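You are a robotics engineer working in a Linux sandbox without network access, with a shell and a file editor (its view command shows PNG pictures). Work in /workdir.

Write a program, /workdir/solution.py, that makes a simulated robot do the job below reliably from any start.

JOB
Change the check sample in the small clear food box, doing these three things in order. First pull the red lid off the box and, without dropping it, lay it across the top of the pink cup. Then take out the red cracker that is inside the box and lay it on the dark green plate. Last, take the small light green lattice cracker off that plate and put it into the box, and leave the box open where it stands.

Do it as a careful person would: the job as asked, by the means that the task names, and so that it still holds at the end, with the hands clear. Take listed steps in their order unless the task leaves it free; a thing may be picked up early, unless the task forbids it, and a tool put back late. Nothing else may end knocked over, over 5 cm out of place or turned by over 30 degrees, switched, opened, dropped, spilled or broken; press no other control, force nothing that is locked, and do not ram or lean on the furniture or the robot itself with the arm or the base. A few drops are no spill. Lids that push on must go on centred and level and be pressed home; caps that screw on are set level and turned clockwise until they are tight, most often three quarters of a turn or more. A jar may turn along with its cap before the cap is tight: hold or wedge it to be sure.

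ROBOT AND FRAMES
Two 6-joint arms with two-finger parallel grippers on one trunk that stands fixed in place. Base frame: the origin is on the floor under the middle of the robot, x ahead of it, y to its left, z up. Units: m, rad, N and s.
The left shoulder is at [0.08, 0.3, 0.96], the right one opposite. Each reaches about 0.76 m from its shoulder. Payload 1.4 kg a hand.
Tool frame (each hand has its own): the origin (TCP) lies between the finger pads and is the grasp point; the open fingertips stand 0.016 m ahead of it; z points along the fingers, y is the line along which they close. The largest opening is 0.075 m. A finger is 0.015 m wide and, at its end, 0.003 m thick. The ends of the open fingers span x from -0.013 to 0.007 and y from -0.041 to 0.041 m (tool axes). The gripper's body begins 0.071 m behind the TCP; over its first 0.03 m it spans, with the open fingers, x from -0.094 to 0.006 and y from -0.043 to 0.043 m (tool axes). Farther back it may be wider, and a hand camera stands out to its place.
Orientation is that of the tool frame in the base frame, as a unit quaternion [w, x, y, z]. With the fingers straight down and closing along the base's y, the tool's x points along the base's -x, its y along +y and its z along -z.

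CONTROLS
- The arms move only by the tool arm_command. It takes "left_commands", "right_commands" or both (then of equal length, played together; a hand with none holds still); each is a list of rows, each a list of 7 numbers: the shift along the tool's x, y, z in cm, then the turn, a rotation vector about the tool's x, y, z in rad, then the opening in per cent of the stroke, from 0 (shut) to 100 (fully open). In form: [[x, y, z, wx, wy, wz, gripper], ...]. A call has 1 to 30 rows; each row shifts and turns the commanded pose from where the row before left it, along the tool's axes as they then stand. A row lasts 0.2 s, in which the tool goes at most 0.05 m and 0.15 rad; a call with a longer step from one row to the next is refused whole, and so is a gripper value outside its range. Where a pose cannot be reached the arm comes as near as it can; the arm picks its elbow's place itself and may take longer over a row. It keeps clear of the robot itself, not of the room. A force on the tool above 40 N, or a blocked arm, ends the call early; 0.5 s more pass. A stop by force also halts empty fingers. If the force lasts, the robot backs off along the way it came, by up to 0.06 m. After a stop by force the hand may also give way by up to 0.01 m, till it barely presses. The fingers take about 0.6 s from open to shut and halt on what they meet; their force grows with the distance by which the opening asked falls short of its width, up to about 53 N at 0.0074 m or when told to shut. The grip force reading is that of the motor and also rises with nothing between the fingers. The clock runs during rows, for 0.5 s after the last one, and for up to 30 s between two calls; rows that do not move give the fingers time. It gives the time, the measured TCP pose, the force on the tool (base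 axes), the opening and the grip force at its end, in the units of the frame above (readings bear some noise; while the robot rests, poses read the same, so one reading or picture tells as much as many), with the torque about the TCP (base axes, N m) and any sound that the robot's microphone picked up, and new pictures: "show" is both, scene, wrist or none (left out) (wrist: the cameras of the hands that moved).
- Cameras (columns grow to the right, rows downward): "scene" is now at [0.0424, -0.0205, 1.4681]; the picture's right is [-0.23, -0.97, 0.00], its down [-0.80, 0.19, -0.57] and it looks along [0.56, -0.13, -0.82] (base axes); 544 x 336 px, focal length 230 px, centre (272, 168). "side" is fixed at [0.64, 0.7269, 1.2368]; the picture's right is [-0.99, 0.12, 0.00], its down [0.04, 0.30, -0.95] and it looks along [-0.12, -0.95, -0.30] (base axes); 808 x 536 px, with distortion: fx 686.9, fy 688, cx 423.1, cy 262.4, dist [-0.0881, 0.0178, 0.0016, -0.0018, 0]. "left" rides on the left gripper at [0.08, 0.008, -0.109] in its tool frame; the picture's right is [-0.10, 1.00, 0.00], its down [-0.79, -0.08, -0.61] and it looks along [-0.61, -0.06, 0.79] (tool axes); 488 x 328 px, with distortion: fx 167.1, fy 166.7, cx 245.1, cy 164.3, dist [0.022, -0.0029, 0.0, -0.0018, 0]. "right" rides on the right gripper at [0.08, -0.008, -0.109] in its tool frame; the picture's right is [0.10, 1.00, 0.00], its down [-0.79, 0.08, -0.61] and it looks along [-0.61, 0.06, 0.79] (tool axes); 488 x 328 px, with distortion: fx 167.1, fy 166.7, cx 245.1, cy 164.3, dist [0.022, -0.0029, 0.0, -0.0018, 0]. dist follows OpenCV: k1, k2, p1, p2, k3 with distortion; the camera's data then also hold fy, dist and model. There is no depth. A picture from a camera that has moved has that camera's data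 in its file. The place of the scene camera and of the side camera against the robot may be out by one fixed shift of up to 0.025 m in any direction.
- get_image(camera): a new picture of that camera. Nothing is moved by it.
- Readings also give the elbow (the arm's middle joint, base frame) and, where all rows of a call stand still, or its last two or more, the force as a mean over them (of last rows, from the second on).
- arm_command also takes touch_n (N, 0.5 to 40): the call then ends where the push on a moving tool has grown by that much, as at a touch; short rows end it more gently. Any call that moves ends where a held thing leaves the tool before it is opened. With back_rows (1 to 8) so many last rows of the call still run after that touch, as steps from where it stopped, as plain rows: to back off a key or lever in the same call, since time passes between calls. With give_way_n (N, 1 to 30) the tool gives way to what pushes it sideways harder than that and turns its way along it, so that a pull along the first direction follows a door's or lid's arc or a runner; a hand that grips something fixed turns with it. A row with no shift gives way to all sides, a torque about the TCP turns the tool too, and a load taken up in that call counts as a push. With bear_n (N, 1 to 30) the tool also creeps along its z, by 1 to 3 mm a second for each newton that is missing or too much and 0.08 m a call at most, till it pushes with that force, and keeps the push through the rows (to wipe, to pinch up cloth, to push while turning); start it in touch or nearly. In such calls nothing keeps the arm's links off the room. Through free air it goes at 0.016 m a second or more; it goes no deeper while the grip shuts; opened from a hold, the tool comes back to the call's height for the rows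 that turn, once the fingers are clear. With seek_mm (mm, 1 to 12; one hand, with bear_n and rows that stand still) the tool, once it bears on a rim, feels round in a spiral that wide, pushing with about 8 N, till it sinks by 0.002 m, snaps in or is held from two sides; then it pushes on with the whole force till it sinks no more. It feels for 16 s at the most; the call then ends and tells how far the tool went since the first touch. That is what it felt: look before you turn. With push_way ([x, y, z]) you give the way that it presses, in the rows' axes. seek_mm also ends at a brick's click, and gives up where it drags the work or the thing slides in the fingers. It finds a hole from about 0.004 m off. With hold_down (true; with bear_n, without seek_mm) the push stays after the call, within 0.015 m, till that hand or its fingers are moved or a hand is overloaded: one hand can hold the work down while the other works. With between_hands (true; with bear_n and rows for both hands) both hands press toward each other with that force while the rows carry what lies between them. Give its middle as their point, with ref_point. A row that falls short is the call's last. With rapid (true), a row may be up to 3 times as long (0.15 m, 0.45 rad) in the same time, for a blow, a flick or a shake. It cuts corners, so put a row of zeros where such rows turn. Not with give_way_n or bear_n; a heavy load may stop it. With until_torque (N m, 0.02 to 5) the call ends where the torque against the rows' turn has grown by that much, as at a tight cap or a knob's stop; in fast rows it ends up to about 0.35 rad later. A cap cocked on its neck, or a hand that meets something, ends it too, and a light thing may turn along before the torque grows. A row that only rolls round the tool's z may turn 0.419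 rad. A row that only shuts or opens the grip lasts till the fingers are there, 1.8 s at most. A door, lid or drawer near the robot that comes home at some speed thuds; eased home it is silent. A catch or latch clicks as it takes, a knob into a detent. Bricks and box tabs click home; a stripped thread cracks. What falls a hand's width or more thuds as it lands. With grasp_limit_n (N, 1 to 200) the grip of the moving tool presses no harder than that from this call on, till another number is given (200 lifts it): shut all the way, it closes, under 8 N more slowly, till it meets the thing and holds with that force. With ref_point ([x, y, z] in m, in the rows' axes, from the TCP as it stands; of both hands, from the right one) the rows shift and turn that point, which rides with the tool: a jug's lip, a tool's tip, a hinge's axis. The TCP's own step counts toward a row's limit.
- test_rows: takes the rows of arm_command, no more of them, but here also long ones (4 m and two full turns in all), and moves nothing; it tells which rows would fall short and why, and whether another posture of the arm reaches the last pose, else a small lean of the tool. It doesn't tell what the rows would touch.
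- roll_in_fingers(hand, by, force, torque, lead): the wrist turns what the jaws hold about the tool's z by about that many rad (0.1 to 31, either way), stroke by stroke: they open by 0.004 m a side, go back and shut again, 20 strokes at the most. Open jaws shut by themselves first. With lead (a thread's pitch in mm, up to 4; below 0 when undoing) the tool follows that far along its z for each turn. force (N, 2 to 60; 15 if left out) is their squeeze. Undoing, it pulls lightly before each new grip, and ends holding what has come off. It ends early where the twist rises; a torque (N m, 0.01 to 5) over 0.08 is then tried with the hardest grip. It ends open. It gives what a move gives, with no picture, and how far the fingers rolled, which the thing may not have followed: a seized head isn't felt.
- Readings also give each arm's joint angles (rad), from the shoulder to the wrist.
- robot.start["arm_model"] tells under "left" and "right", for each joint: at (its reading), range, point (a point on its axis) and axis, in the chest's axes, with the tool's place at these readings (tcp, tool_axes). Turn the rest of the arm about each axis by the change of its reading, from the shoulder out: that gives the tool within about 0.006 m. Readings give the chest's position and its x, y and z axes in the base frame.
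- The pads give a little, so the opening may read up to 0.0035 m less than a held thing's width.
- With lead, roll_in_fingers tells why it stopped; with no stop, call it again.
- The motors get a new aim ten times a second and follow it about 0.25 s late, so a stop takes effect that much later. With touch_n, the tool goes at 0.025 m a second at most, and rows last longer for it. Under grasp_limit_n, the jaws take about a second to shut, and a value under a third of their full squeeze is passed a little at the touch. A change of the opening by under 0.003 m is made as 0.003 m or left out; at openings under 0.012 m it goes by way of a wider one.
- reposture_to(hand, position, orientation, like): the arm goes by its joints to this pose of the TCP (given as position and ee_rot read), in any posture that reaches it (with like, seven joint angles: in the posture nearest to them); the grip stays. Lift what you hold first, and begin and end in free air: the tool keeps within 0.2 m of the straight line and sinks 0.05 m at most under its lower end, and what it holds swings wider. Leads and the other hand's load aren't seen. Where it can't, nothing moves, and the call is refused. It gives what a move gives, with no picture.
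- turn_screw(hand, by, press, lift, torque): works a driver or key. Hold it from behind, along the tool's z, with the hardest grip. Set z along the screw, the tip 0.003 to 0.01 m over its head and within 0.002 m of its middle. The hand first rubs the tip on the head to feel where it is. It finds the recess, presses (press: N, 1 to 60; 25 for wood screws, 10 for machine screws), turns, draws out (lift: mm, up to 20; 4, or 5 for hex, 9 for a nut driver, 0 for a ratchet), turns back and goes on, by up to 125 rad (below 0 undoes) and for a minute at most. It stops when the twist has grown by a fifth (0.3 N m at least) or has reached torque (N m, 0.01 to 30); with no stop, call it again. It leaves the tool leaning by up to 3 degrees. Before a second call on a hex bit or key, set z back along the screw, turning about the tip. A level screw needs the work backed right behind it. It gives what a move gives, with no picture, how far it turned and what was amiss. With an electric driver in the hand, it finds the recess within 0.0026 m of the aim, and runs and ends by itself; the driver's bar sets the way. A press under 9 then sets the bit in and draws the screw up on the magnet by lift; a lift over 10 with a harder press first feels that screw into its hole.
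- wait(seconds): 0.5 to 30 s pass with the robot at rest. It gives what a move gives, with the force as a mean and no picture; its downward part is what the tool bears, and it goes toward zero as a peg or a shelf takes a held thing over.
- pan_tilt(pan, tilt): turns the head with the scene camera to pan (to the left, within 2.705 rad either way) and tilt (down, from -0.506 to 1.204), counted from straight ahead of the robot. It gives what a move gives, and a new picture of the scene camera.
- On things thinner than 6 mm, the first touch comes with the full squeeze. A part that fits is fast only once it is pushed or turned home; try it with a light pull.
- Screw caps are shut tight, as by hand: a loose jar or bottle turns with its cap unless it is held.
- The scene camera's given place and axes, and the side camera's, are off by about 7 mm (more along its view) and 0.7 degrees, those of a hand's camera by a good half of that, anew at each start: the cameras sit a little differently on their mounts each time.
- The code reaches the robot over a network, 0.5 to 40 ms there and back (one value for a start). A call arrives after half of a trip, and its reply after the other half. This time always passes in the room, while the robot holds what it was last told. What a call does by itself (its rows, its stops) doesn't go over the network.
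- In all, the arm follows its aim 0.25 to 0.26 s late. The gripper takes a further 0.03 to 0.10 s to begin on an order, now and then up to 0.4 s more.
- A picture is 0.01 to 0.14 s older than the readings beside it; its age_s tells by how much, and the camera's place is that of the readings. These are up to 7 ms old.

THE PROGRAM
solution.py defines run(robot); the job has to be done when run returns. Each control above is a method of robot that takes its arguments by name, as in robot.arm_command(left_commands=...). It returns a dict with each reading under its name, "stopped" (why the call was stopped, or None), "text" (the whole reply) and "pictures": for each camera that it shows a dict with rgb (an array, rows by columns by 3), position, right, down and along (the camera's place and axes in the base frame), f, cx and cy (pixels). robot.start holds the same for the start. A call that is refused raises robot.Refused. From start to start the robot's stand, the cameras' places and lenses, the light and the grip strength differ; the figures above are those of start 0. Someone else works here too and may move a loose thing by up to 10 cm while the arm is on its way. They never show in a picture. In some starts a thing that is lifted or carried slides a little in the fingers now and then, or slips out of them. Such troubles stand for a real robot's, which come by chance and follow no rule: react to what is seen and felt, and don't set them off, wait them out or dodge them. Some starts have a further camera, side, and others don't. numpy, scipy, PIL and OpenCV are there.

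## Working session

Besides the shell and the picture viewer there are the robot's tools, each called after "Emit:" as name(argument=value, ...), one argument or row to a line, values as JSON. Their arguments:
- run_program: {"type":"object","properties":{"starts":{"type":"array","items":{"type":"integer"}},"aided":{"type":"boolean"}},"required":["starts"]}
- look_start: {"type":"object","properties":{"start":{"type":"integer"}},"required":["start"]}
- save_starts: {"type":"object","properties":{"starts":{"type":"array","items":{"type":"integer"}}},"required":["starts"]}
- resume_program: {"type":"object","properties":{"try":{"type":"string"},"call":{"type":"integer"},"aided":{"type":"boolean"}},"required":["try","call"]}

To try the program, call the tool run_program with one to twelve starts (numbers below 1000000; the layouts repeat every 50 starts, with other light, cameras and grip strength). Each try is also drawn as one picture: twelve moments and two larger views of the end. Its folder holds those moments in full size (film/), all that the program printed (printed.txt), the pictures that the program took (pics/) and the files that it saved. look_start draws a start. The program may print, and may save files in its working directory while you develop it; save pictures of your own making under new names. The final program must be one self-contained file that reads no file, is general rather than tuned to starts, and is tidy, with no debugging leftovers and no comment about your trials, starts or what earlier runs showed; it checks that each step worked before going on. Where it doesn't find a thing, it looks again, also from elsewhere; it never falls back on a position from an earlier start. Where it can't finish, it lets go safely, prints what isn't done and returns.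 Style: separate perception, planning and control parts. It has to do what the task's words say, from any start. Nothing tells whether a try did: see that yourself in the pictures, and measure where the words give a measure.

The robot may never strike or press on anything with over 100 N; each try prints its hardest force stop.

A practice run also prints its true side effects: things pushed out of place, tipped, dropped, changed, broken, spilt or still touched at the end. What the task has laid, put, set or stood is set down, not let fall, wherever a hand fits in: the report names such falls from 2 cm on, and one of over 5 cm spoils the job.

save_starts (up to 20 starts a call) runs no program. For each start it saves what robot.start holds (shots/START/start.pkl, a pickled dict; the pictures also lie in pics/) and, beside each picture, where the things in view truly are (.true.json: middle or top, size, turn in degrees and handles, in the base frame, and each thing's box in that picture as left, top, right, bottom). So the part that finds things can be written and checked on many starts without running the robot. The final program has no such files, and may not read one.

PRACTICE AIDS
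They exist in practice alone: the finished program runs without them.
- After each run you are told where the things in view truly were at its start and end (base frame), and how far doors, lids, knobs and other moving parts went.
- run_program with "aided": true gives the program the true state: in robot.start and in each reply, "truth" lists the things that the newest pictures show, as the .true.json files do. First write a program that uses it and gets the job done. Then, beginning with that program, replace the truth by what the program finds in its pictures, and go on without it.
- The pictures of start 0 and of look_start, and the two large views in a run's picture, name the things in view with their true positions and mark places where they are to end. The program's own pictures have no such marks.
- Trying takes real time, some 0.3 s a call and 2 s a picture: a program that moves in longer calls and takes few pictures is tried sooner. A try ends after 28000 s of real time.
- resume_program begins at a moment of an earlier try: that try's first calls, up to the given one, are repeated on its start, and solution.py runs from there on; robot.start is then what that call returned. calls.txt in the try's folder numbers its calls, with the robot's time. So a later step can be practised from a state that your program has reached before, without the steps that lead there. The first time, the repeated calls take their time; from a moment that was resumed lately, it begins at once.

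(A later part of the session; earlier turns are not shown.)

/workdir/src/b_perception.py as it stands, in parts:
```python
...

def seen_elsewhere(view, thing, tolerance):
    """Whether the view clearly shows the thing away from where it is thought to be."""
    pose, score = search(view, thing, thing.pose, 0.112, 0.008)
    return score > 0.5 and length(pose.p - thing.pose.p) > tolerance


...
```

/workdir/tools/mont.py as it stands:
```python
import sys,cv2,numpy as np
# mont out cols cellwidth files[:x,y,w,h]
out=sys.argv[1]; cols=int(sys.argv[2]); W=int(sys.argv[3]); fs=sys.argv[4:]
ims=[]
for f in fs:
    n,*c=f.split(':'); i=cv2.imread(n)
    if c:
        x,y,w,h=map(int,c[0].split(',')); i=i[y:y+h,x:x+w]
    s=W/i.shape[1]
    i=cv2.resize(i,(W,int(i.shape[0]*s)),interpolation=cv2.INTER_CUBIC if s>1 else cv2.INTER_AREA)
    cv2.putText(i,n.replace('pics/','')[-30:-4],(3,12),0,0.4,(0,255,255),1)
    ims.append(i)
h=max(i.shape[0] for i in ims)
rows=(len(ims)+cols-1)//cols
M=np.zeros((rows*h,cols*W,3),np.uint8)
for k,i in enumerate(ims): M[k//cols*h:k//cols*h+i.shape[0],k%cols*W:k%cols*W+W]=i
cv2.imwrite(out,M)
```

Emit:
run_program(
  starts=[225,226,227,228,229,230,231,232,233,234,235,236],
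)

```text
start 225: the program ran to its end; ended at 209 s after 170 calls; force stops 0; side effects: none; picture: runs/059_start225/film.png
truly, at the start (base frame, m): food box middle [0.45, 0.13, 0.83], turned 0.0 degrees; cracker middle [0.45, 0.13, 0.812], turned -90.0 degrees; side plate middle [0.46, -0.08, 0.81], turned -90.0 degrees; cracker middle [0.46, -0.08, 0.814], turned -90.0 degrees; lid middle [0.45, 0.13, 0.859], turned 0.0 degrees; marker pen middle [0.58, -0.251, 0.808], turned -90.0 degrees; marker cap middle [0.632, -0.251, 0.809], turned -90.0 degrees; top left chest drawer middle [0.504, 0.294, 0.644], slid to 0.0 (shut 0.0, open 0.343); dial middle [0.66, -0.2, 0.848], turned to 0.0 degrees (shut 0.0, open 355.0); kitchen timer middle [0.66, -0.2, 0.817], turned -90.0 degrees; plastic cup middle [0.61, 0.05, 0.85], turned -90.0 degrees; top right chest drawer middle [0.504, -0.094, 0.644], slid to 0.0 (shut 0.0, open 0.343); tumbler middle [0.73, 0.43, 0.846], turned -90.0 degrees
truly, at the end (base frame, m): food box middle [0.446, 0.122, 0.83], turned -6.0 degrees; cracker middle [0.44, -0.051, 0.814], turned -74.0 degrees; side plate middle [0.46, -0.08, 0.81], turned -90.0 degrees; cracker middle [0.448, 0.118, 0.812], turned -115.0 degrees; marker pen middle [0.58, -0.251, 0.808], turned -90.0 degrees; marker cap middle [0.632, -0.251, 0.809], turned -90.0 degrees; dial middle [0.66, -0.2, 0.848], turned to 0.0 degrees (shut 0.0, open 355.0); kitchen timer middle [0.66, -0.2, 0.817], turned -90.0 degrees; lid middle [0.61, 0.05, 0.898], turned -9.0 degrees; top left chest drawer middle [0.504, 0.294, 0.644], slid to 0.0 (shut 0.0, open 0.343); plastic cup middle [0.61, 0.05, 0.85], turned -90.0 degrees; tumbler middle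 [0.73, 0.43, 0.846], turned -90.0 degrees
truly, parts that move: top left chest drawer slides from 0 (shut) to 343 (open) mm: 0 at the start, 0 to 0 on the way, 0 at the end; dial turns from 0 (shut) to 355 (open) degrees: 0 at the start, 0 to 0 on the way, 0 at the end; top right chest drawer slides from 0 (shut) to 343 (open) mm: 0 at the start, 0 to 0 on the way, 0 at the end; middle left chest drawer slides from 0 (shut) to 343 (open) mm: 0 at the start, 0 to 0 on the way, 0 at the end; middle right chest drawer slides from 0 (shut) to 343 (open) mm: 0 at the start, 0 to 0 on the way, 0 at the end
The lid lies on the cup, the red cracker on the plate, the green one in the open box.

start 226: the program ran to its end; ended at 256 s after 193 calls; force stops 0; side effects: none; picture: runs/059_start226/film.png
truly, at the start (base frame, m): food box middle [0.5, 0.08, 0.83], turned 0.0 degrees; cracker middle [0.5, 0.08, 0.812], turned -90.0 degrees; side plate middle [0.51, -0.13, 0.81], turned -90.0 degrees; cracker middle [0.51, -0.13, 0.814], turned -90.0 degrees; marker pen middle [0.63, -0.301, 0.808], turned -90.0 degrees; lid middle [0.5, 0.08, 0.859], turned 0.0 degrees; top left chest drawer middle [0.554, 0.244, 0.644], slid to 0.0 (shut 0.0, open 0.343); marker cap middle [0.682, -0.301, 0.809], turned -90.0 degrees; dial middle [0.71, -0.25, 0.848], turned to 0.0 degrees (shut 0.0, open 355.0); kitchen timer middle [0.71, -0.25, 0.817], turned -90.0 degrees; top right chest drawer middle [0.554, -0.144, 0.644], slid to 0.0 (shut 0.0, open 0.343); tumbler middle [0.78, 0.38, 0.846], turned -90.0 degrees; plastic cup middle [0.66, 0.0, 0.85], turned -90.0 degrees; dish cloth middle [0.582, 0.688, 0.801], its own corners [[0.478, 0.797,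 0.801], [0.472, 0.59, 0.801], [0.681, 0.583, 0.801], [0.686, 0.79, 0.802]], 100% lying open
truly, at the end (base frame, m): food box middle [0.496, 0.082, 0.83], turned -12.0 degrees; cracker middle [0.494, -0.1, 0.814], turned -53.0 degrees; side plate middle [0.51, -0.13, 0.81], turned -90.0 degrees; cracker middle [0.5, 0.076, 0.812], turned -92.0 degrees; marker pen middle [0.63, -0.301, 0.808], turned -90.0 degrees; marker cap middle [0.682, -0.301, 0.809], turned -90.0 degrees; dial middle [0.71, -0.25, 0.848], turned to 0.0 degrees (shut 0.0, open 355.0); kitchen timer middle [0.71, -0.25, 0.817], turned -90.0 degrees; lid middle [0.661, -0.001, 0.898], turned -4.0 degrees; top left chest drawer middle [0.554, 0.244, 0.644], slid to 0.0 (shut 0.0, open 0.343); top right chest drawer middle [0.554, -0.144, 0.644], slid to 0.0 (shut 0.0, open 0.343)
truly, parts that move: top left chest drawer slides from 0 (shut) to 343 (open) mm: 0 at the start, 0 to 0 on the way, 0 at the end; dial turns from 0 (shut) to 355 (open) degrees: 0 at the start, 0 to 0 on the way, 0 at the end; top right chest drawer slides from 0 (shut) to 343 (open) mm: 0 at the start, 0 to 0 on the way, 0 at the end; middle left chest drawer slides from 0 (shut) to 343 (open) mm: 0 at the start, 0 to 0 on the way, 0 at the end; middle right chest drawer slides from 0 (shut) to 343 (open) mm: 0 at the start, 0 to 0 on the way, 0 at the end
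Trying again: the green cracker has moved.
The lid lies on the cup, the red cracker on the plate, the green one in the open box.

start 227: the program ran to its end; ended at 270 s after 220 calls; force stops 0; side effects: none; picture: runs/059_start227/film.png
truly, at the start (base frame, m): food box middle [0.4, 0.08, 0.83], turned 0.0 degrees; cracker middle [0.4, 0.08, 0.812], turned -90.0 degrees; side plate middle [0.41, -0.13, 0.81], turned -90.0 degrees; cracker middle [0.41, -0.13, 0.814], turned -90.0 degrees; marker pen middle [0.53, -0.301, 0.808], turned -90.0 degrees; marker cap middle [0.582, -0.301, 0.809], turned -90.0 degrees; lid middle [0.4, 0.08, 0.859], turned 0.0 degrees; dial middle [0.61, -0.25, 0.848], turned to 0.0 degrees (shut 0.0, open 355.0); kitchen timer middle [0.61, -0.25, 0.817], turned -90.0 degrees; top left chest drawer middle [0.454, 0.244, 0.644], slid to 0.0 (shut 0.0, open 0.343); top right chest drawer middle [0.454, -0.144, 0.644], slid to 0.0 (shut 0.0, open 0.343); tumbler middle [0.68, 0.38, 0.846], turned -90.0 degrees; plastic cup middle [0.56, 0.0, 0.85], turned -90.0 degrees; dish cloth middle [0.482, 0.688, 0.801], its own corners [[0.378, 0.797, 0.801], [0.372, 0.59, 0.801], [0.581, 0.583, 0.801], [0.586, 0.79, 0.802]], 100% lying open
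truly, at the end (base frame, m): food box middle [0.408, 0.081, 0.83], turned -6.0 degrees; cracker middle [0.368, -0.114, 0.814], turned -102.0 degrees; side plate middle [0.41, -0.13, 0.81], turned -90.0 degrees; cracker middle [0.42, 0.089, 0.812], turned -81.0 degrees; marker pen middle [0.53, -0.301, 0.808], turned -90.0 degrees; marker cap middle [0.582, -0.301, 0.809], turned -90.0 degrees; dial middle [0.61, -0.25, 0.848], turned to 0.0 degrees (shut 0.0, open 355.0); kitchen timer middle [0.61, -0.25, 0.817], turned -90.0 degrees; tumbler middle [0.68, 0.38, 0.846], turned -90.0 degrees; lid middle [0.557, 0.0, 0.898], turned -9.0 degrees; top left chest drawer middle [0.454, 0.244, 0.644], slid to 0.0 (shut 0.0, open 0.343); plastic cup middle [0.558, 0.001, 0.85], turned -89.0 degrees; top right chest drawer middle [0.454, -0.144, 0.644], slid to 0.0 (shut 0.0, open 0.343)
truly, parts that move: dial turns from 0 (shut) to 355 (open) degrees: 0 at the start, 0 to 0 on the way, 0 at the end; top left chest drawer slides from 0 (shut) to 343 (open) mm: 0 at the start, 0 to 0 on the way, 0 at the end; top right chest drawer slides from 0 (shut) to 343 (open) mm: 0 at the start, 0 to 0 on the way, 0 at the end; middle left chest drawer slides from 0 (shut) to 343 (open) mm: 0 at the start, 0 to 0 on the way, 0 at the end; middle right chest drawer slides from 0 (shut) to 343 (open) mm: 0 at the start, 0 to 0 on the way, 0 at the end
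Trying again: the cup has been moved.
Trying again: the cup has been moved.
Trying again: the cup has been moved.
The lid lies on the cup, the red cracker on the plate, the green one in the open box.

start 228: the program ran to its end; ended at 207 s after 166 calls; force stops 0; side effects: none; picture: runs/059_start228/film.png
truly, at the start (base frame, m): food box middle [0.45, 0.03, 0.83], turned 0.0 degrees; cracker middle [0.45, 0.03, 0.812], turned -90.0 degrees; side plate middle [0.46, -0.18, 0.81], turned -90.0 degrees; cracker middle [0.46, -0.18, 0.814], turned -90.0 degrees; marker pen middle [0.58, -0.351, 0.808], turned -90.0 degrees; marker cap middle [0.632, -0.351, 0.809], turned -90.0 degrees; dial middle [0.66, -0.3, 0.848], turned to 0.0 degrees (shut 0.0, open 355.0); kitchen timer middle [0.66, -0.3, 0.817], turned -90.0 degrees; lid middle [0.45, 0.03, 0.859], turned 0.0 degrees; top right chest drawer middle [0.504, -0.194, 0.644], slid to 0.0 (shut 0.0, open 0.343); top left chest drawer middle [0.504, 0.194, 0.644], slid to 0.0 (shut 0.0, open 0.343); plastic cup middle [0.61, -0.05, 0.85], turned -90.0 degrees; tumbler middle [0.73, 0.33, 0.846], turned -90.0 degrees; dish cloth middle [0.532, 0.638, 0.801], its own corners [[0.428, 0.747, 0.801], [0.422, 0.54, 0.801], [0.631, 0.533, 0.801], [0.636, 0.74, 0.802]], 100% lying open
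truly, at the end (base frame, m): food box middle [0.44, 0.03, 0.83], turned -11.0 degrees; cracker middle [0.436, -0.14, 0.814], turned -104.0 degrees; side plate middle [0.46, -0.18, 0.81], turned -90.0 degrees; cracker middle [0.445, 0.037, 0.812], turned -82.0 degrees; marker pen middle [0.58, -0.351, 0.808], turned -90.0 degrees; dial middle [0.66, -0.3, 0.848], turned to 0.0 degrees (shut 0.0, open 355.0); marker cap middle [0.632, -0.351, 0.809], turned -90.0 degrees; kitchen timer middle [0.66, -0.3, 0.817], turned -90.0 degrees; lid middle [0.612, -0.051, 0.898], turned 0.0 degrees; tumbler middle [0.73, 0.33, 0.846], turned -90.0 degrees; plastic cup middle [0.61, -0.05, 0.85], turned -90.0 degrees; top left chest drawer middle [0.504, 0.194, 0.644], slid to 0.0 (shut 0.0, open 0.343); dish cloth middle [0.532, 0.638, 0.801], its own corners [[0.428, 0.747, 0.801], [0.422, 0.54, 0.801], [0.631, 0.533, 0.801], [0.636, 0.74, 0.802]], 100% lying open; top right chest drawer middle [0.504, -0.194, 0.644], slid to 0.0 (shut 0.0, open 0.343)
truly, parts that move: dial turns from 0 (shut) to 355 (open) degrees: 0 at the start, 0 to 0 on the way, 0 at the end; top right chest drawer slides from 0 (shut) to 343 (open) mm: 0 at the start, 0 to 0 on the way, 0 at the end; top left chest drawer slides from 0 (shut) to 343 (open) mm: 0 at the start, 0 to 0 on the way, 0 at the end; middle left chest drawer slides from 0 (shut) to 343 (open) mm: 0 at the start, 0 to 0 on the way, 0 at the end; middle right chest drawer slides from 0 (shut) to 343 (open) mm: 0 at the start, 0 to 0 on the way, 0 at the end
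The lid lies on the cup, the red cracker on the plate, the green one in the open box.

start 229: the program ran to its end; ended at 244 s after 200 calls; force stops 0; side effects: none; picture: runs/059_start229/film.png
truly, at the start (base frame, m): food box middle [0.45, 0.08, 0.83], turned 0.0 degrees; cracker middle [0.45, 0.08, 0.812], turned -90.0 degrees; side plate middle [0.46, -0.13, 0.81], turned -90.0 degrees; cracker middle [0.46, -0.13, 0.814], turned -90.0 degrees; marker pen middle [0.58, -0.301, 0.808], turned -90.0 degrees; lid middle [0.45, 0.08, 0.859], turned 0.0 degrees; marker cap middle [0.632, -0.301, 0.809], turned -90.0 degrees; top left chest drawer middle [0.504, 0.244, 0.644], slid to 0.0 (shut 0.0, open 0.343); dial middle [0.66, -0.25, 0.848], turned to 0.0 degrees (shut 0.0, open 355.0); kitchen timer middle [0.66, -0.25, 0.817], turned -90.0 degrees; top right chest drawer middle [0.504, -0.144, 0.644], slid to 0.0 (shut 0.0, open 0.343); tumbler middle [0.73, 0.38, 0.846], turned -90.0 degrees; plastic cup middle [0.61, 0.0, 0.85], turned -90.0 degrees; dish cloth middle [0.532, 0.688, 0.801], its own corners [[0.428, 0.797, 0.801], [0.422, 0.59, 0.801], [0.631, 0.583, 0.801], [0.636, 0.79, 0.802]], 100% lying open
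truly, at the end (base frame, m): food box middle [0.443, 0.085, 0.83], turned -3.0 degrees; cracker middle [0.421, -0.11, 0.814], turned -64.0 degrees; side plate middle [0.46, -0.13, 0.81], turned -90.0 degrees; cracker middle [0.445, 0.091, 0.812], turned -112.0 degrees; marker pen middle [0.58, -0.301, 0.808], turned -90.0 degrees; marker cap middle [0.632, -0.301, 0.809], turned -90.0 degrees; dial middle [0.66, -0.25, 0.848], turned to 0.0 degrees (shut 0.0, open 355.0); kitchen timer middle [0.66, -0.25, 0.817], turned -90.0 degrees; top left chest drawer middle [0.504, 0.244, 0.644], slid to 0.0 (shut 0.0, open 0.343); lid middle [0.611, 0.001, 0.898], turned -5.0 degrees; tumbler middle [0.73, 0.38, 0.846], turned -90.0 degrees; plastic cup middle [0.61, 0.0, 0.85], turned -90.0 degrees; top right chest drawer middle [0.504, -0.144, 0.644], slid to 0.0 (shut 0.0, open 0.343)
truly, parts that move: top left chest drawer slides from 0 (shut) to 343 (open) mm: 0 at the start, 0 to 0 on the way, 0 at the end; dial turns from 0 (shut) to 355 (open) degrees: 0 at the start, 0 to 0 on the way, 0 at the end; top right chest drawer slides from 0 (shut) to 343 (open) mm: 0 at the start, 0 to 0 on the way, 0 at the end; middle left chest drawer slides from 0 (shut) to 343 (open) mm: 0 at the start, 0 to 0 on the way, 0 at the end; middle right chest drawer slides from 0 (shut) to 343 (open) mm: 0 at the start, 0 to 0 on the way, 0 at the end
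The lid lies on the cup, the red cracker on the plate, the green one in the open box.

start 230: the program ran to its end; ended at 252 s after 207 calls; force stops 0; side effects: none; picture: runs/059_start230/film.png
truly, at the start (base frame, m): food box middle [0.45, 0.13, 0.83], turned 0.0 degrees; cracker middle [0.45, 0.13, 0.812], turned -90.0 degrees; side plate middle [0.46, -0.08, 0.81], turned -90.0 degrees; cracker middle [0.46, -0.08, 0.814], turned -90.0 degrees; lid middle [0.45, 0.13, 0.859], turned 0.0 degrees; marker pen middle [0.58, -0.251, 0.808], turned -90.0 degrees; marker cap middle [0.632, -0.251, 0.809], turned -90.0 degrees; top left chest drawer middle [0.504, 0.294, 0.644], slid to 0.0 (shut 0.0, open 0.343); dial middle [0.66, -0.2, 0.848], turned to 0.0 degrees (shut 0.0, open 355.0); kitchen timer middle [0.66, -0.2, 0.817], turned -90.0 degrees; plastic cup middle [0.61, 0.05, 0.85], turned -90.0 degrees; top right chest drawer middle [0.504, -0.094, 0.644], slid to 0.0 (shut 0.0, open 0.343); tumbler middle [0.73, 0.43, 0.846], turned -90.0 degrees
truly, at the end (base frame, m): food box middle [0.452, 0.133, 0.83], turned -6.0 degrees; cracker middle [0.418, -0.084, 0.814], turned -75.0 degrees; side plate middle [0.459, -0.08, 0.81], turned -90.0 degrees; cracker middle [0.454, 0.134, 0.812], turned -111.0 degrees; marker pen middle [0.58, -0.251, 0.808], turned -90.0 degrees; marker cap middle [0.632, -0.251, 0.809], turned -90.0 degrees; dial middle [0.66, -0.2, 0.848], turned to 0.0 degrees (shut 0.0, open 355.0); kitchen timer middle [0.66, -0.2, 0.817], turned -90.0 degrees; lid middle [0.61, 0.05, 0.898], turned -10.0 degrees; top left chest drawer middle [0.504, 0.294, 0.644], slid to 0.0 (shut 0.0, open 0.343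); plastic cup middle [0.61, 0.05, 0.85], turned -90.0 degrees; tumbler middle [0.73, 0.43, 0.846], turned -90.0 degrees
truly, parts that move: top left chest drawer slides from 0 (shut) to 343 (open) mm: 0 at the start, 0 to 0 on the way, 0 at the end; dial turns from 0 (shut) to 355 (open) degrees: 0 at the start, 0 to 0 on the way, 0 at the end; top right chest drawer slides from 0 (shut) to 343 (open) mm: 0 at the start, 0 to 0 on the way, 0 at the end; middle left chest drawer slides from 0 (shut) to 343 (open) mm: 0 at the start, 0 to 0 on the way, 0 at the end; middle right chest drawer slides from 0 (shut) to 343 (open) mm: 0 at the start, 0 to 0 on the way, 0 at the end
Trying again: the cup has been moved.
The lid lies on the cup, the red cracker on the plate, the green one in the open box.

start 231: the program ran to its end; ended at 226 s after 180 calls; force stops 0; side effects: none; picture: runs/059_start231/film.png
truly, at the start (base frame, m): food box middle [0.5, 0.08, 0.83], turned 0.0 degrees; cracker middle [0.5, 0.08, 0.812], turned -90.0 degrees; side plate middle [0.51, -0.13, 0.81], turned -90.0 degrees; cracker middle [0.51, -0.13, 0.814], turned -90.0 degrees; marker pen middle [0.63, -0.301, 0.808], turned -90.0 degrees; lid middle [0.5, 0.08, 0.859], turned 0.0 degrees; marker cap middle [0.682, -0.301, 0.809], turned -90.0 degrees; top left chest drawer middle [0.554, 0.244, 0.644], slid to 0.0 (shut 0.0, open 0.343); dial middle [0.71, -0.25, 0.848], turned to 0.0 degrees (shut 0.0, open 355.0); kitchen timer middle [0.71, -0.25, 0.817], turned -90.0 degrees; top right chest drawer middle [0.554, -0.144, 0.644], slid to 0.0 (shut 0.0, open 0.343); tumbler middle [0.78, 0.38, 0.846], turned -90.0 degrees; plastic cup middle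 [0.66, 0.0, 0.85], turned -90.0 degrees; dish cloth middle [0.582, 0.688, 0.801], its own corners [[0.478, 0.797, 0.801], [0.472, 0.59, 0.801], [0.681, 0.583, 0.801], [0.686, 0.79, 0.802]], 100% lying open
truly, at the end (base frame, m): food box middle [0.49, 0.083, 0.83], turned -12.0 degrees; cracker middle [0.47, -0.11, 0.814], turned -76.0 degrees; side plate middle [0.509, -0.13, 0.81], turned -90.0 degrees; cracker middle [0.491, 0.086, 0.812], turned -131.0 degrees; marker pen middle [0.63, -0.301, 0.808], turned -90.0 degrees; marker cap middle [0.682, -0.301, 0.809], turned -90.0 degrees; dial middle [0.71, -0.25, 0.848], turned to 0.0 degrees (shut 0.0, open 355.0); kitchen timer middle [0.71, -0.25, 0.817], turned -90.0 degrees; top left chest drawer middle [0.554, 0.244, 0.644], slid to 0.0 (shut 0.0, open 0.343); lid middle [0.662, 0.0, 0.898], turned -9.0 degrees
truly, parts that move: top left chest drawer slides from 0 (shut) to 343 (open) mm: 0 at the start, 0 to 0 on the way, 0 at the end; dial turns from 0 (shut) to 355 (open) degrees: 0 at the start, 0 to 0 on the way, 0 at the end; top right chest drawer slides from 0 (shut) to 343 (open) mm: 0 at the start, 0 to 0 on the way, 0 at the end; middle left chest drawer slides from 0 (shut) to 343 (open) mm: 0 at the start, 0 to 0 on the way, 0 at the end; middle right chest drawer slides from 0 (shut) to 343 (open) mm: 0 at the start, 0 to 0 on the way, 0 at the end
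The lid lies on the cup, the red cracker on the plate, the green one in the open box.

start 232: the program ran to its end; ended at 223 s after 182 calls; force stops 0; side effects: none; picture: runs/059_start232/film.png
truly, at the start (base frame, m): food box middle [0.4, 0.08, 0.83], turned 0.0 degrees; cracker middle [0.4, 0.08, 0.812], turned -90.0 degrees; side plate middle [0.41, -0.13, 0.81], turned -90.0 degrees; cracker middle [0.41, -0.13, 0.814], turned -90.0 degrees; marker pen middle [0.53, -0.301, 0.808], turned -90.0 degrees; marker cap middle [0.582, -0.301, 0.809], turned -90.0 degrees; lid middle [0.4, 0.08, 0.859], turned 0.0 degrees; dial middle [0.61, -0.25, 0.848], turned to 0.0 degrees (shut 0.0, open 355.0); kitchen timer middle [0.61, -0.25, 0.817], turned -90.0 degrees; top left chest drawer middle [0.454, 0.244, 0.644], slid to 0.0 (shut 0.0, open 0.343); top right chest drawer middle [0.454, -0.144, 0.644], slid to 0.0 (shut 0.0, open 0.343); tumbler middle [0.68, 0.38, 0.846], turned -90.0 degrees; plastic cup middle [0.56, 0.0, 0.85], turned -90.0 degrees; dish cloth middle [0.482, 0.688, 0.801], its own corners [[0.378, 0.797, 0.801], [0.372, 0.59, 0.801], [0.581, 0.583, 0.801], [0.586, 0.79, 0.802]], 100% lying open
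truly, at the end (base frame, m): food box middle [0.412, 0.08, 0.83], turned -2.0 degrees; cracker middle [0.385, -0.095, 0.814], turned -108.0 degrees; side plate middle [0.41, -0.13, 0.81], turned -90.0 degrees; cracker middle [0.417, 0.082, 0.812], turned -69.0 degrees; marker pen middle [0.53, -0.301, 0.808], turned -90.0 degrees; marker cap middle [0.582, -0.301, 0.809], turned -90.0 degrees; dial middle [0.61, -0.25, 0.848], turned to 0.0 degrees (shut 0.0, open 355.0); kitchen timer middle [0.61, -0.25, 0.817], turned -90.0 degrees; tumbler middle [0.68, 0.38, 0.846], turned -90.0 degrees; lid middle [0.563, 0.0, 0.898], turned 0.0 degrees; top left chest drawer middle [0.454, 0.244, 0.644], slid to 0.0 (shut 0.0, open 0.343); plastic cup middle [0.56, 0.0, 0.85], turned -90.0 degrees; top right chest drawer middle [0.454, -0.144, 0.644], slid to 0.0 (shut 0.0, open 0.343); dish cloth middle [0.482, 0.688, 0.801], its own corners [[0.378, 0.797, 0.801], [0.372, 0.59, 0.801], [0.581, 0.583, 0.801], [0.586, 0.79, 0.802]], 100% lying open
truly, parts that move: dial turns from 0 (shut) to 355 (open) degrees: 0 at the start, 0 to 0 on the way, 0 at the end; top left chest drawer slides from 0 (shut) to 343 (open) mm: 0 at the start, 0 to 0 on the way, 0 at the end; top right chest drawer slides from 0 (shut) to 343 (open) mm: 0 at the start, 0 to 0 on the way, 0 at the end; middle left chest drawer slides from 0 (shut) to 343 (open) mm: 0 at the start, 0 to 0 on the way, 0 at the end; middle right chest drawer slides from 0 (shut) to 343 (open) mm: 0 at the start, 0 to 0 on the way, 0 at the end
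The lid lies on the cup, the red cracker on the plate, the green one in the open box.

start 233: the program ran to its end; ended at 240 s after 193 calls; force stops 0; side effects: none; picture: runs/059_start233/film.png
truly, at the start (base frame, m): food box middle [0.45, 0.03, 0.83], turned 0.0 degrees; cracker middle [0.45, 0.03, 0.812], turned -90.0 degrees; side plate middle [0.46, -0.18, 0.81], turned -90.0 degrees; cracker middle [0.46, -0.18, 0.814], turned -90.0 degrees; marker pen middle [0.58, -0.351, 0.808], turned -90.0 degrees; marker cap middle [0.632, -0.351, 0.809], turned -90.0 degrees; dial middle [0.66, -0.3, 0.848], turned to 0.0 degrees (shut 0.0, open 355.0); kitchen timer middle [0.66, -0.3, 0.817], turned -90.0 degrees; lid middle [0.45, 0.03, 0.859], turned 0.0 degrees; top right chest drawer middle [0.504, -0.194, 0.644], slid to 0.0 (shut 0.0, open 0.343); top left chest drawer middle [0.504, 0.194, 0.644], slid to 0.0 (shut 0.0, open 0.343); plastic cup middle [0.61, -0.05, 0.85], turned -90.0 degrees; tumbler middle [0.73, 0.33, 0.846], turned -90.0 degrees; dish cloth middle [0.532, 0.638, 0.801], its own corners [[0.428, 0.747, 0.801], [0.422, 0.54, 0.801], [0.631, 0.533, 0.801], [0.636, 0.74, 0.802]], 100% lying open
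truly, at the end (base frame, m): food box middle [0.435, 0.024, 0.83], turned -9.0 degrees; cracker middle [0.429, -0.148, 0.814], turned -103.0 degrees; side plate middle [0.46, -0.18, 0.81], turned -90.0 degrees; cracker middle [0.439, 0.028, 0.812], turned -86.0 degrees; marker pen middle [0.58, -0.351, 0.808], turned -90.0 degrees; dial middle [0.66, -0.3, 0.848], turned to 0.0 degrees (shut 0.0, open 355.0); marker cap middle [0.632, -0.351, 0.809], turned -90.0 degrees; kitchen timer middle [0.66, -0.3, 0.817], turned -90.0 degrees; lid middle [0.614, -0.049, 0.898], turned -1.0 degrees; tumbler middle [0.73, 0.33, 0.846], turned -90.0 degrees; top left chest drawer middle [0.504, 0.194, 0.644], slid to 0.0 (shut 0.0, open 0.343); plastic cup middle [0.61, -0.05, 0.85], turned -90.0 degrees; top right chest drawer middle [0.504, -0.194, 0.644], slid to 0.0 (shut 0.0, open 0.343); dish cloth middle [0.532, 0.638, 0.801], its own corners [[0.428, 0.747, 0.801], [0.422, 0.54, 0.801], [0.631, 0.533, 0.801], [0.636, 0.74, 0.802]], 100% lying open
truly, parts that move: dial turns from 0 (shut) to 355 (open) degrees: 0 at the start, 0 to 0 on the way, 0 at the end; top right chest drawer slides from 0 (shut) to 343 (open) mm: 0 at the start, 0 to 0 on the way, 0 at the end; top left chest drawer slides from 0 (shut) to 343 (open) mm: 0 at the start, 0 to 0 on the way, 0 at the end; middle left chest drawer slides from 0 (shut) to 343 (open) mm: 0 at the start, 0 to 0 on the way, 0 at the end; middle right chest drawer slides from 0 (shut) to 343 (open) mm: 0 at the start, 0 to 0 on the way, 0 at the end
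The lid lies on the cup, the red cracker on the plate, the green one in the open box.

start 234: the program ran to its end; ended at 220 s after 174 calls; force stops 0; side effects: none; picture: runs/059_start234/film.png
truly, at the start (base frame, m): food box middle [0.45, 0.08, 0.83], turned 0.0 degrees; cracker middle [0.45, 0.08, 0.812], turned -90.0 degrees; side plate middle [0.46, -0.13, 0.81], turned -90.0 degrees; cracker middle [0.46, -0.13, 0.814], turned -90.0 degrees; marker pen middle [0.58, -0.301, 0.808], turned -90.0 degrees; lid middle [0.45, 0.08, 0.859], turned 0.0 degrees; marker cap middle [0.632, -0.301, 0.809], turned -90.0 degrees; top left chest drawer middle [0.504, 0.244, 0.644], slid to 0.0 (shut 0.0, open 0.343); dial middle [0.66, -0.25, 0.848], turned to 0.0 degrees (shut 0.0, open 355.0); kitchen timer middle [0.66, -0.25, 0.817], turned -90.0 degrees; top right chest drawer middle [0.504, -0.144, 0.644], slid to 0.0 (shut 0.0, open 0.343); tumbler middle [0.73, 0.38, 0.846], turned -90.0 degrees; plastic cup middle [0.61, 0.0, 0.85], turned -90.0 degrees; dish cloth middle [0.532, 0.688, 0.801], its own corners [[0.428, 0.797, 0.801], [0.422, 0.59, 0.801], [0.631, 0.583, 0.801], [0.636, 0.79, 0.802]], 100% lying open
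truly, at the end (base frame, m): food box middle [0.45, 0.077, 0.83], turned -9.0 degrees; cracker middle [0.438, -0.091, 0.814], turned -75.0 degrees; side plate middle [0.46, -0.13, 0.81], turned -90.0 degrees; cracker middle [0.451, 0.069, 0.812], turned -116.0 degrees; marker pen middle [0.58, -0.301, 0.808], turned -90.0 degrees; marker cap middle [0.632, -0.301, 0.809], turned -90.0 degrees; dial middle [0.66, -0.25, 0.848], turned to 0.0 degrees (shut 0.0, open 355.0); kitchen timer middle [0.66, -0.25, 0.817], turned -90.0 degrees; top left chest drawer middle [0.504, 0.244, 0.644], slid to 0.0 (shut 0.0, open 0.343); lid middle [0.613, 0.0, 0.898], turned -15.0 degrees; tumbler middle [0.73, 0.38, 0.846], turned -90.0 degrees; plastic cup middle [0.61, 0.0, 0.85], turned -90.0 degrees; top right chest drawer middle [0.504, -0.144, 0.644], slid to 0.0 (shut 0.0, open 0.343)
truly, parts that move: top left chest drawer slides from 0 (shut) to 343 (open) mm: 0 at the start, 0 to 0 on the way, 0 at the end; dial turns from 0 (shut) to 355 (open) degrees: 0 at the start, 0 to 0 on the way, 0 at the end; top right chest drawer slides from 0 (shut) to 343 (open) mm: 0 at the start, 0 to 0 on the way, 0 at the end; middle left chest drawer slides from 0 (shut) to 343 (open) mm: 0 at the start, 0 to 0 on the way, 0 at the end; middle right chest drawer slides from 0 (shut) to 343 (open) mm: 0 at the start, 0 to 0 on the way, 0 at the end
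Trying again: the cup has been moved.
The lid lies on the cup, the red cracker on the plate, the green one in the open box.

start 235: the program ran to its end; ended at 219 s after 177 calls; force stops 0; side effects: none; picture: runs/059_start235/film.png
truly, at the start (base frame, m): food box middle [0.45, 0.13, 0.83], turned 0.0 degrees; cracker middle [0.45, 0.13, 0.812], turned -90.0 degrees; side plate middle [0.46, -0.08, 0.81], turned -90.0 degrees; cracker middle [0.46, -0.08, 0.814], turned -90.0 degrees; lid middle [0.45, 0.13, 0.859], turned 0.0 degrees; marker pen middle [0.58, -0.251, 0.808], turned -90.0 degrees; marker cap middle [0.632, -0.251, 0.809], turned -90.0 degrees; top left chest drawer middle [0.504, 0.294, 0.644], slid to 0.0 (shut 0.0, open 0.343); dial middle [0.66, -0.2, 0.848], turned to 0.0 degrees (shut 0.0, open 355.0); kitchen timer middle [0.66, -0.2, 0.817], turned -90.0 degrees; plastic cup middle [0.61, 0.05, 0.85], turned -90.0 degrees; top right chest drawer middle [0.504, -0.094, 0.644], slid to 0.0 (shut 0.0, open 0.343); tumbler middle [0.73, 0.43, 0.846], turned -90.0 degrees
truly, at the end (base frame, m): food box middle [0.451, 0.134, 0.83], turned 1.0 degrees; cracker middle [0.415, -0.082, 0.814], turned -72.0 degrees; side plate middle [0.46, -0.08, 0.81], turned -90.0 degrees; cracker middle [0.452, 0.134, 0.812], turned -103.0 degrees; marker pen middle [0.58, -0.251, 0.808], turned -90.0 degrees; marker cap middle [0.632, -0.251, 0.809], turned -90.0 degrees; dial middle [0.66, -0.2, 0.848], turned to 0.0 degrees (shut 0.0, open 355.0); kitchen timer middle [0.66, -0.2, 0.817], turned -90.0 degrees; lid middle [0.613, 0.049, 0.898], turned -9.0 degrees; top left chest drawer middle [0.504, 0.294,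 0.644], slid to 0.0 (shut 0.0, open 0.343); plastic cup middle [0.61, 0.05, 0.85], turned -90.0 degrees; tumbler middle [0.73, 0.43, 0.846], turned -90.0 degrees
truly, parts that move: top left chest drawer slides from 0 (shut) to 343 (open) mm: 0 at the start, 0 to 0 on the way, 0 at the end; dial turns from 0 (shut) to 355 (open) degrees: 0 at the start, 0 to 0 on the way, 0 at the end; top right chest drawer slides from 0 (shut) to 343 (open) mm: 0 at the start, 0 to 0 on the way, 0 at the end; middle left chest drawer slides from 0 (shut) to 343 (open) mm: 0 at the start, 0 to 0 on the way, 0 at the end; middle right chest drawer slides from 0 (shut) to 343 (open) mm: 0 at the start, 0 to 0 on the way, 0 at the end
The lid lies on the cup, the red cracker on the plate, the green one in the open box.

start 236: the program ran to its end; ended at 213 s after 175 calls; force stops 0; side effects: none; picture: runs/059_start236/film.png
truly, at the start (base frame, m): food box middle [0.5, 0.08, 0.83], turned 0.0 degrees; cracker middle [0.5, 0.08, 0.812], turned -90.0 degrees; side plate middle [0.51, -0.13, 0.81], turned -90.0 degrees; cracker middle [0.51, -0.13, 0.814], turned -90.0 degrees; marker pen middle [0.63, -0.301, 0.808], turned -90.0 degrees; lid middle [0.5, 0.08, 0.859], turned 0.0 degrees; marker cap middle [0.682, -0.301, 0.809], turned -90.0 degrees; top left chest drawer middle [0.554, 0.244, 0.644], slid to 0.0 (shut 0.0, open 0.343); dial middle [0.71, -0.25, 0.848], turned to 0.0 degrees (shut 0.0, open 355.0); kitchen timer middle [0.71, -0.25, 0.817], turned -90.0 degrees; top right chest drawer middle [0.554, -0.144, 0.644], slid to 0.0 (shut 0.0, open 0.343); tumbler middle [0.78, 0.38, 0.846], turned -90.0 degrees; plastic cup middle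 [0.66, 0.0, 0.85], turned -90.0 degrees; dish cloth middle [0.582, 0.688, 0.801], its own corners [[0.478, 0.797, 0.801], [0.472, 0.59, 0.801], [0.681, 0.583, 0.801], [0.686, 0.79, 0.802]], 100% lying open
truly, at the end (base frame, m): food box middle [0.503, 0.077, 0.83], turned -12.0 degrees; cracker middle [0.473, -0.11, 0.814], turned -78.0 degrees; side plate middle [0.509, -0.129, 0.81], turned -90.0 degrees; cracker middle [0.504, 0.076, 0.812], turned -132.0 degrees; marker pen middle [0.63, -0.301, 0.808], turned -90.0 degrees; marker cap middle [0.682, -0.301, 0.809], turned -90.0 degrees; dial middle [0.71, -0.25, 0.848], turned to 0.0 degrees (shut 0.0, open 355.0); kitchen timer middle [0.71, -0.25, 0.817], turned -90.0 degrees; top left chest drawer middle [0.554, 0.244, 0.644], slid to 0.0 (shut 0.0, open 0.343); lid middle [0.66, -0.001, 0.898], turned -6.0 degrees
truly, parts that move: top left chest drawer slides from 0 (shut) to 343 (open) mm: 0 at the start, 0 to 0 on the way, 0 at the end; dial turns from 0 (shut) to 355 (open) degrees: 0 at the start, 0 to 0 on the way, 0 at the end; top right chest drawer slides from 0 (shut) to 343 (open) mm: 0 at the start, 0 to 0 on the way, 0 at the end; middle left chest drawer slides from 0 (shut) to 343 (open) mm: 0 at the start, 0 to 0 on the way, 0 at the end; middle right chest drawer slides from 0 (shut) to 343 (open) mm: 0 at the start, 0 to 0 on the way, 0 at the end
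The lid lies on the cup, the red cracker on the plate, the green one in the open box.
```

```bash
cd /workdir; grep -h "elsewhere" runs/059_start*/log.txt | tr '\n' ';' | sed 's/ \+/ /g; s/elsewhere//g'; echo; awk '/== bring_lid/,/== take_out/' runs/059_start227/log.txt | cut -c1-150 | head -24; grep -B14 -A6 "PRINT Trying" runs/059_start226/log.txt | cut -c1-150
```

```text
  [ 24. -16. 0.] 0.34 near 0.32;  [8. 0. 0.] 0.06 near 0.05;  [ 16. -24. 0.] 0.59 near 0.56;  [-16. 24. 0.] 0.72 near 0.66;  [ 16. -24. 0.] 0.62 near 0.6;  [ 8. -8. 0.] 0.74 near 0.74;  [0. 0. 0.] 0.41 near 0.41;  [ 0. -8. 0.] 0.21 near 0.21;  [-16. 40. 0.] 0.54 near 0.36;  [ 32. -24. 0.] 0.36 near 0.36;  [ 0. -8. 0.] 0.12 near 0.11;  [16. -8. 0.] 0.89 near 0.88;  [-32. 24. 0.] 0.15 near 0.1;  [ 16. -16. 0.] 0.04 near 0.02;  [ 8. -8. 0.] 0.97 near 0.96;  [0. 0. 0.] 1.0 near 1.0;
== bring_lid_to_cup call 93 t 102.6
[95] look r err [-4.6  1.1  5.8] [ 3.3 -4.1 -2. ] seen clp lid [438.  106.8 935.1] y-7.8 t5.8 tip [ -45.3 -134.7  101. ] cup [568.4  -5.4] 
[96] settle l n1 miss [-0.5  0.5  0.3] [ 0.1 -0.6  0.1] q [-0.02, 0.84, 1.58, -0.3, 0.09, 0.83]
[97] look l err [14.6  9.2  3.2] [-2.1 10.  -2.4] seen clp lid [438.  106.8 935.1] y-7.8 t5.8 tip [86.8 40.6 52.9] cup [568.4  -5.4] 
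[98] look r err [-4.4  1.2  5.6] [ 3.2 -4.  -2. ] seen clp lid [548.6  86.6 937.6] y-13.8 t0.6 tip [-146.3 -146.3   92. ] cup [568.1  -5.1] 
[99] settle l n1 miss [ 1.7 -0.7  0.6] [0.2 0.  0.2] q [0.16, 0.99, 1.44, -0.66, 0.24, 1.21]
[100] look r err [-4.5  1.1  5.5] [ 3.2 -4.  -2. ] seen lp lid [571.3  -5.  922.9] y-16.0 t2.0 tip [-187.9  -69.2  106. ] cup [568.1  -5.1] 
      elsewhere [ 16. -24.   0.] 0.59 near 0.56
PRINT Trying again: the cup has been moved.
[102] look r err [-4.5  1.1  5.3] [ 3.1 -4.  -2. ] seen lp lid [571.8  -4.9 922.4] y-16.2 t2.2 tip [-187.9  -69.7  107.8] cup [568.1  -5.1] 
[103] settle l n1 miss [-2.4 -0.8  1. ] [ 0.8 -0.3 -0.4] q [-0.11, 0.55, 2.48, -1.52, 0.13, 1.44]
== bring_lid_to_cup call 103 t 114.8
[105] look r err [-3.9  1.4  5. ] [ 3.2 -4.2 -2.1] seen clp lid [410.4 108.7 941.9] y-7.2 t1.0 tip [ -23.9 -140.1   83. ] cup [566.5  -5.2] 
[106] settle l n1 miss [-1.6  0.3 -0.3] [-0.   0.4  0.1] q [-0.02, 0.8, 1.91, -1.12, 0.26, 1.38]
[107] look l err [-6.  35.3 -7.7] [-3.3  9.3 -0.4] seen clp lid [410.4 108.7 941.9] y-7.2 t1.0 tip [80.1 57.3 47.2] cup [566.5  -5.2] 
[108] look r err [-4.5  1.5  5.2] [ 3.2 -4.1 -1.9] seen clp lid [546.8  85.6 930.8] y-4.3 t0.2 tip [-169.5 -125.3   96.1] cup [566.4  -3.9] 
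[109] settle l n1 miss [ 0.2 -1.4 -1.4] [0.1 0.6 0.3] q [0.18, 0.87, 1.75, -1.03, 0.45, 1.39]
[110] look r err [-4.3  1.5  5. ] [ 3.1 -4.1 -1.9] seen lp lid [564.9  -6.7 926.8] y-4.7 t1.4 tip [-194.6  -35.5   97.5] cup [566.4  -3.9] 
      elsewhere [-16.  24.   0.] 0.72 near 0.66
PRINT Trying again: the cup has been moved.
[112] look r err [-4.3  1.5  4.9] [ 3.1 -4.1 -1.9] seen lp lid [565.1  -6.7 926.5] y-4.8 t1.5 tip [-194.7  -35.6   97.6] cup [566.4  -3.9] 
[113] settle l n1 miss [-1.7 -0.4 -1.9] [0.3 0.3 0.1] q [-0.11, 0.56, 2.47, -1.5, 0.13, 1.45]
== bring_lid_to_cup call 113 t 125.8
[115] look r err [-3.4  0.4  4.7] [ 3.2 -4.2 -2.1] seen clp lid [412.5 111.5 939.3] y-6.7 t0.8 tip [ -29.3 -143.3   84.7] cup [565.3  -3.3] 
[132] settle l n2 miss [ 1.4 -0.8  0.8] [ 0.  -0.2 -0.1] q [0.72, 1.03, 0.93, 0.66, 1.44, -0.16]
[133] jaws l 0.0425
[135] look l err [-3.3  3.4  1.6] [ 3.1  0.2 -1.9] seen blp box [494.2  76.6 809.1] y-10.8 plate [ 506.3 -132.9] tip [456.6 -59.7 892. ] 
      spot red True [ 492.4 -102.8  816.3] 
== put_in_green call 135 t 165.4
[136] settle l n1 miss [-0.  -0.1  2.3] [-0.2  0.1 -0.1] q [0.72, 0.78, 1.14, 0.55, 1.41, -0.15]
[137] look l err [-2.5  4.6  1.6] [ 3.4  0.2 -1.5] seen blp box [494.2  76.6 809.1] y-10.8 plate [ 504.7 -133.8] tip [478.9 -90.9 893.2] 
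      spot green True [ 506.8 -138.1  815.1] 
[140] settle l n3 miss [-0.8 -0.9 -0.9] [ 0.2 -0.2 -0.1] q [0.65, 0.88, 1.07, 0.54, 1.15, -0.49]
[141] look l err [-3.   3.7  0.5] [ 3.  -0.2 -1.5] seen lp box [494.2  76.6 809.1] y-10.8 plate [ 504.9 -133.5] tip [494.1 -96.5 869.8] 
      spot green True [ 506.2 -138.8  815.1] 
[143] settle l n2 miss [ 0.1 -0.2 -0. ] [-0.   0.2  0.2] q [0.68, 1.06, 0.88, 0.55, 1.17, -0.45]
[144] look l err [-2.9  4.3 -0.3] [ 3.2 -0.3 -1.5] seen p box [494.2  76.6 809.1] y-10.8 plate [ 504.9 -133.8] tip [ 503.  -125.9  832.6] 
      spot green True [ 591.1 -218.6  809.1] 
PRINT Trying again: the green cracker has moved.
[145] jaws l 0.0425
[147] settle l n1 miss [-0.   0.2  0.5] [0.1 0.1 0.1] q [0.44, 0.6, 1.01, 1.2, 1.36, -0.45]
[150] look r err [-3.9 -9.3  6.2] [-2.2  2.1  2. ] seen bp box [495.3  79.2 809.1] y-9.1 plate [ 504.5 -135.4] tip [ 472.6 -155.9  982.5] 
[151] settle r n1 miss [-0.6  0.2  2.8] [-0.1 -0.5  0.1] q [0.04, 1.03, 0.59, 1.33, 1.14, -1.2]
[152] look r err [ -7.6 -10.2   4.3] [-0.6  2.   1.6] seen blp box [495.3  79.2 809.1] y-9.1 plate [ 504.9 -139.4] tip [ 577.4 -254.3  895.4] 
      spot green True [ 504.1 -137.   815.1] 
```

```bash
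cd /workdir; python3 tools/mont.py view/m.png 2 560 runs/059_start226/o141.jpg runs/059_start226/o144.jpg; grep -h "spot" runs/05[5-9]*/log.txt | awk '{print $2,$3}' | sort | uniq -c
```

```text
     14 green False
    208 green True
    158 red True
```

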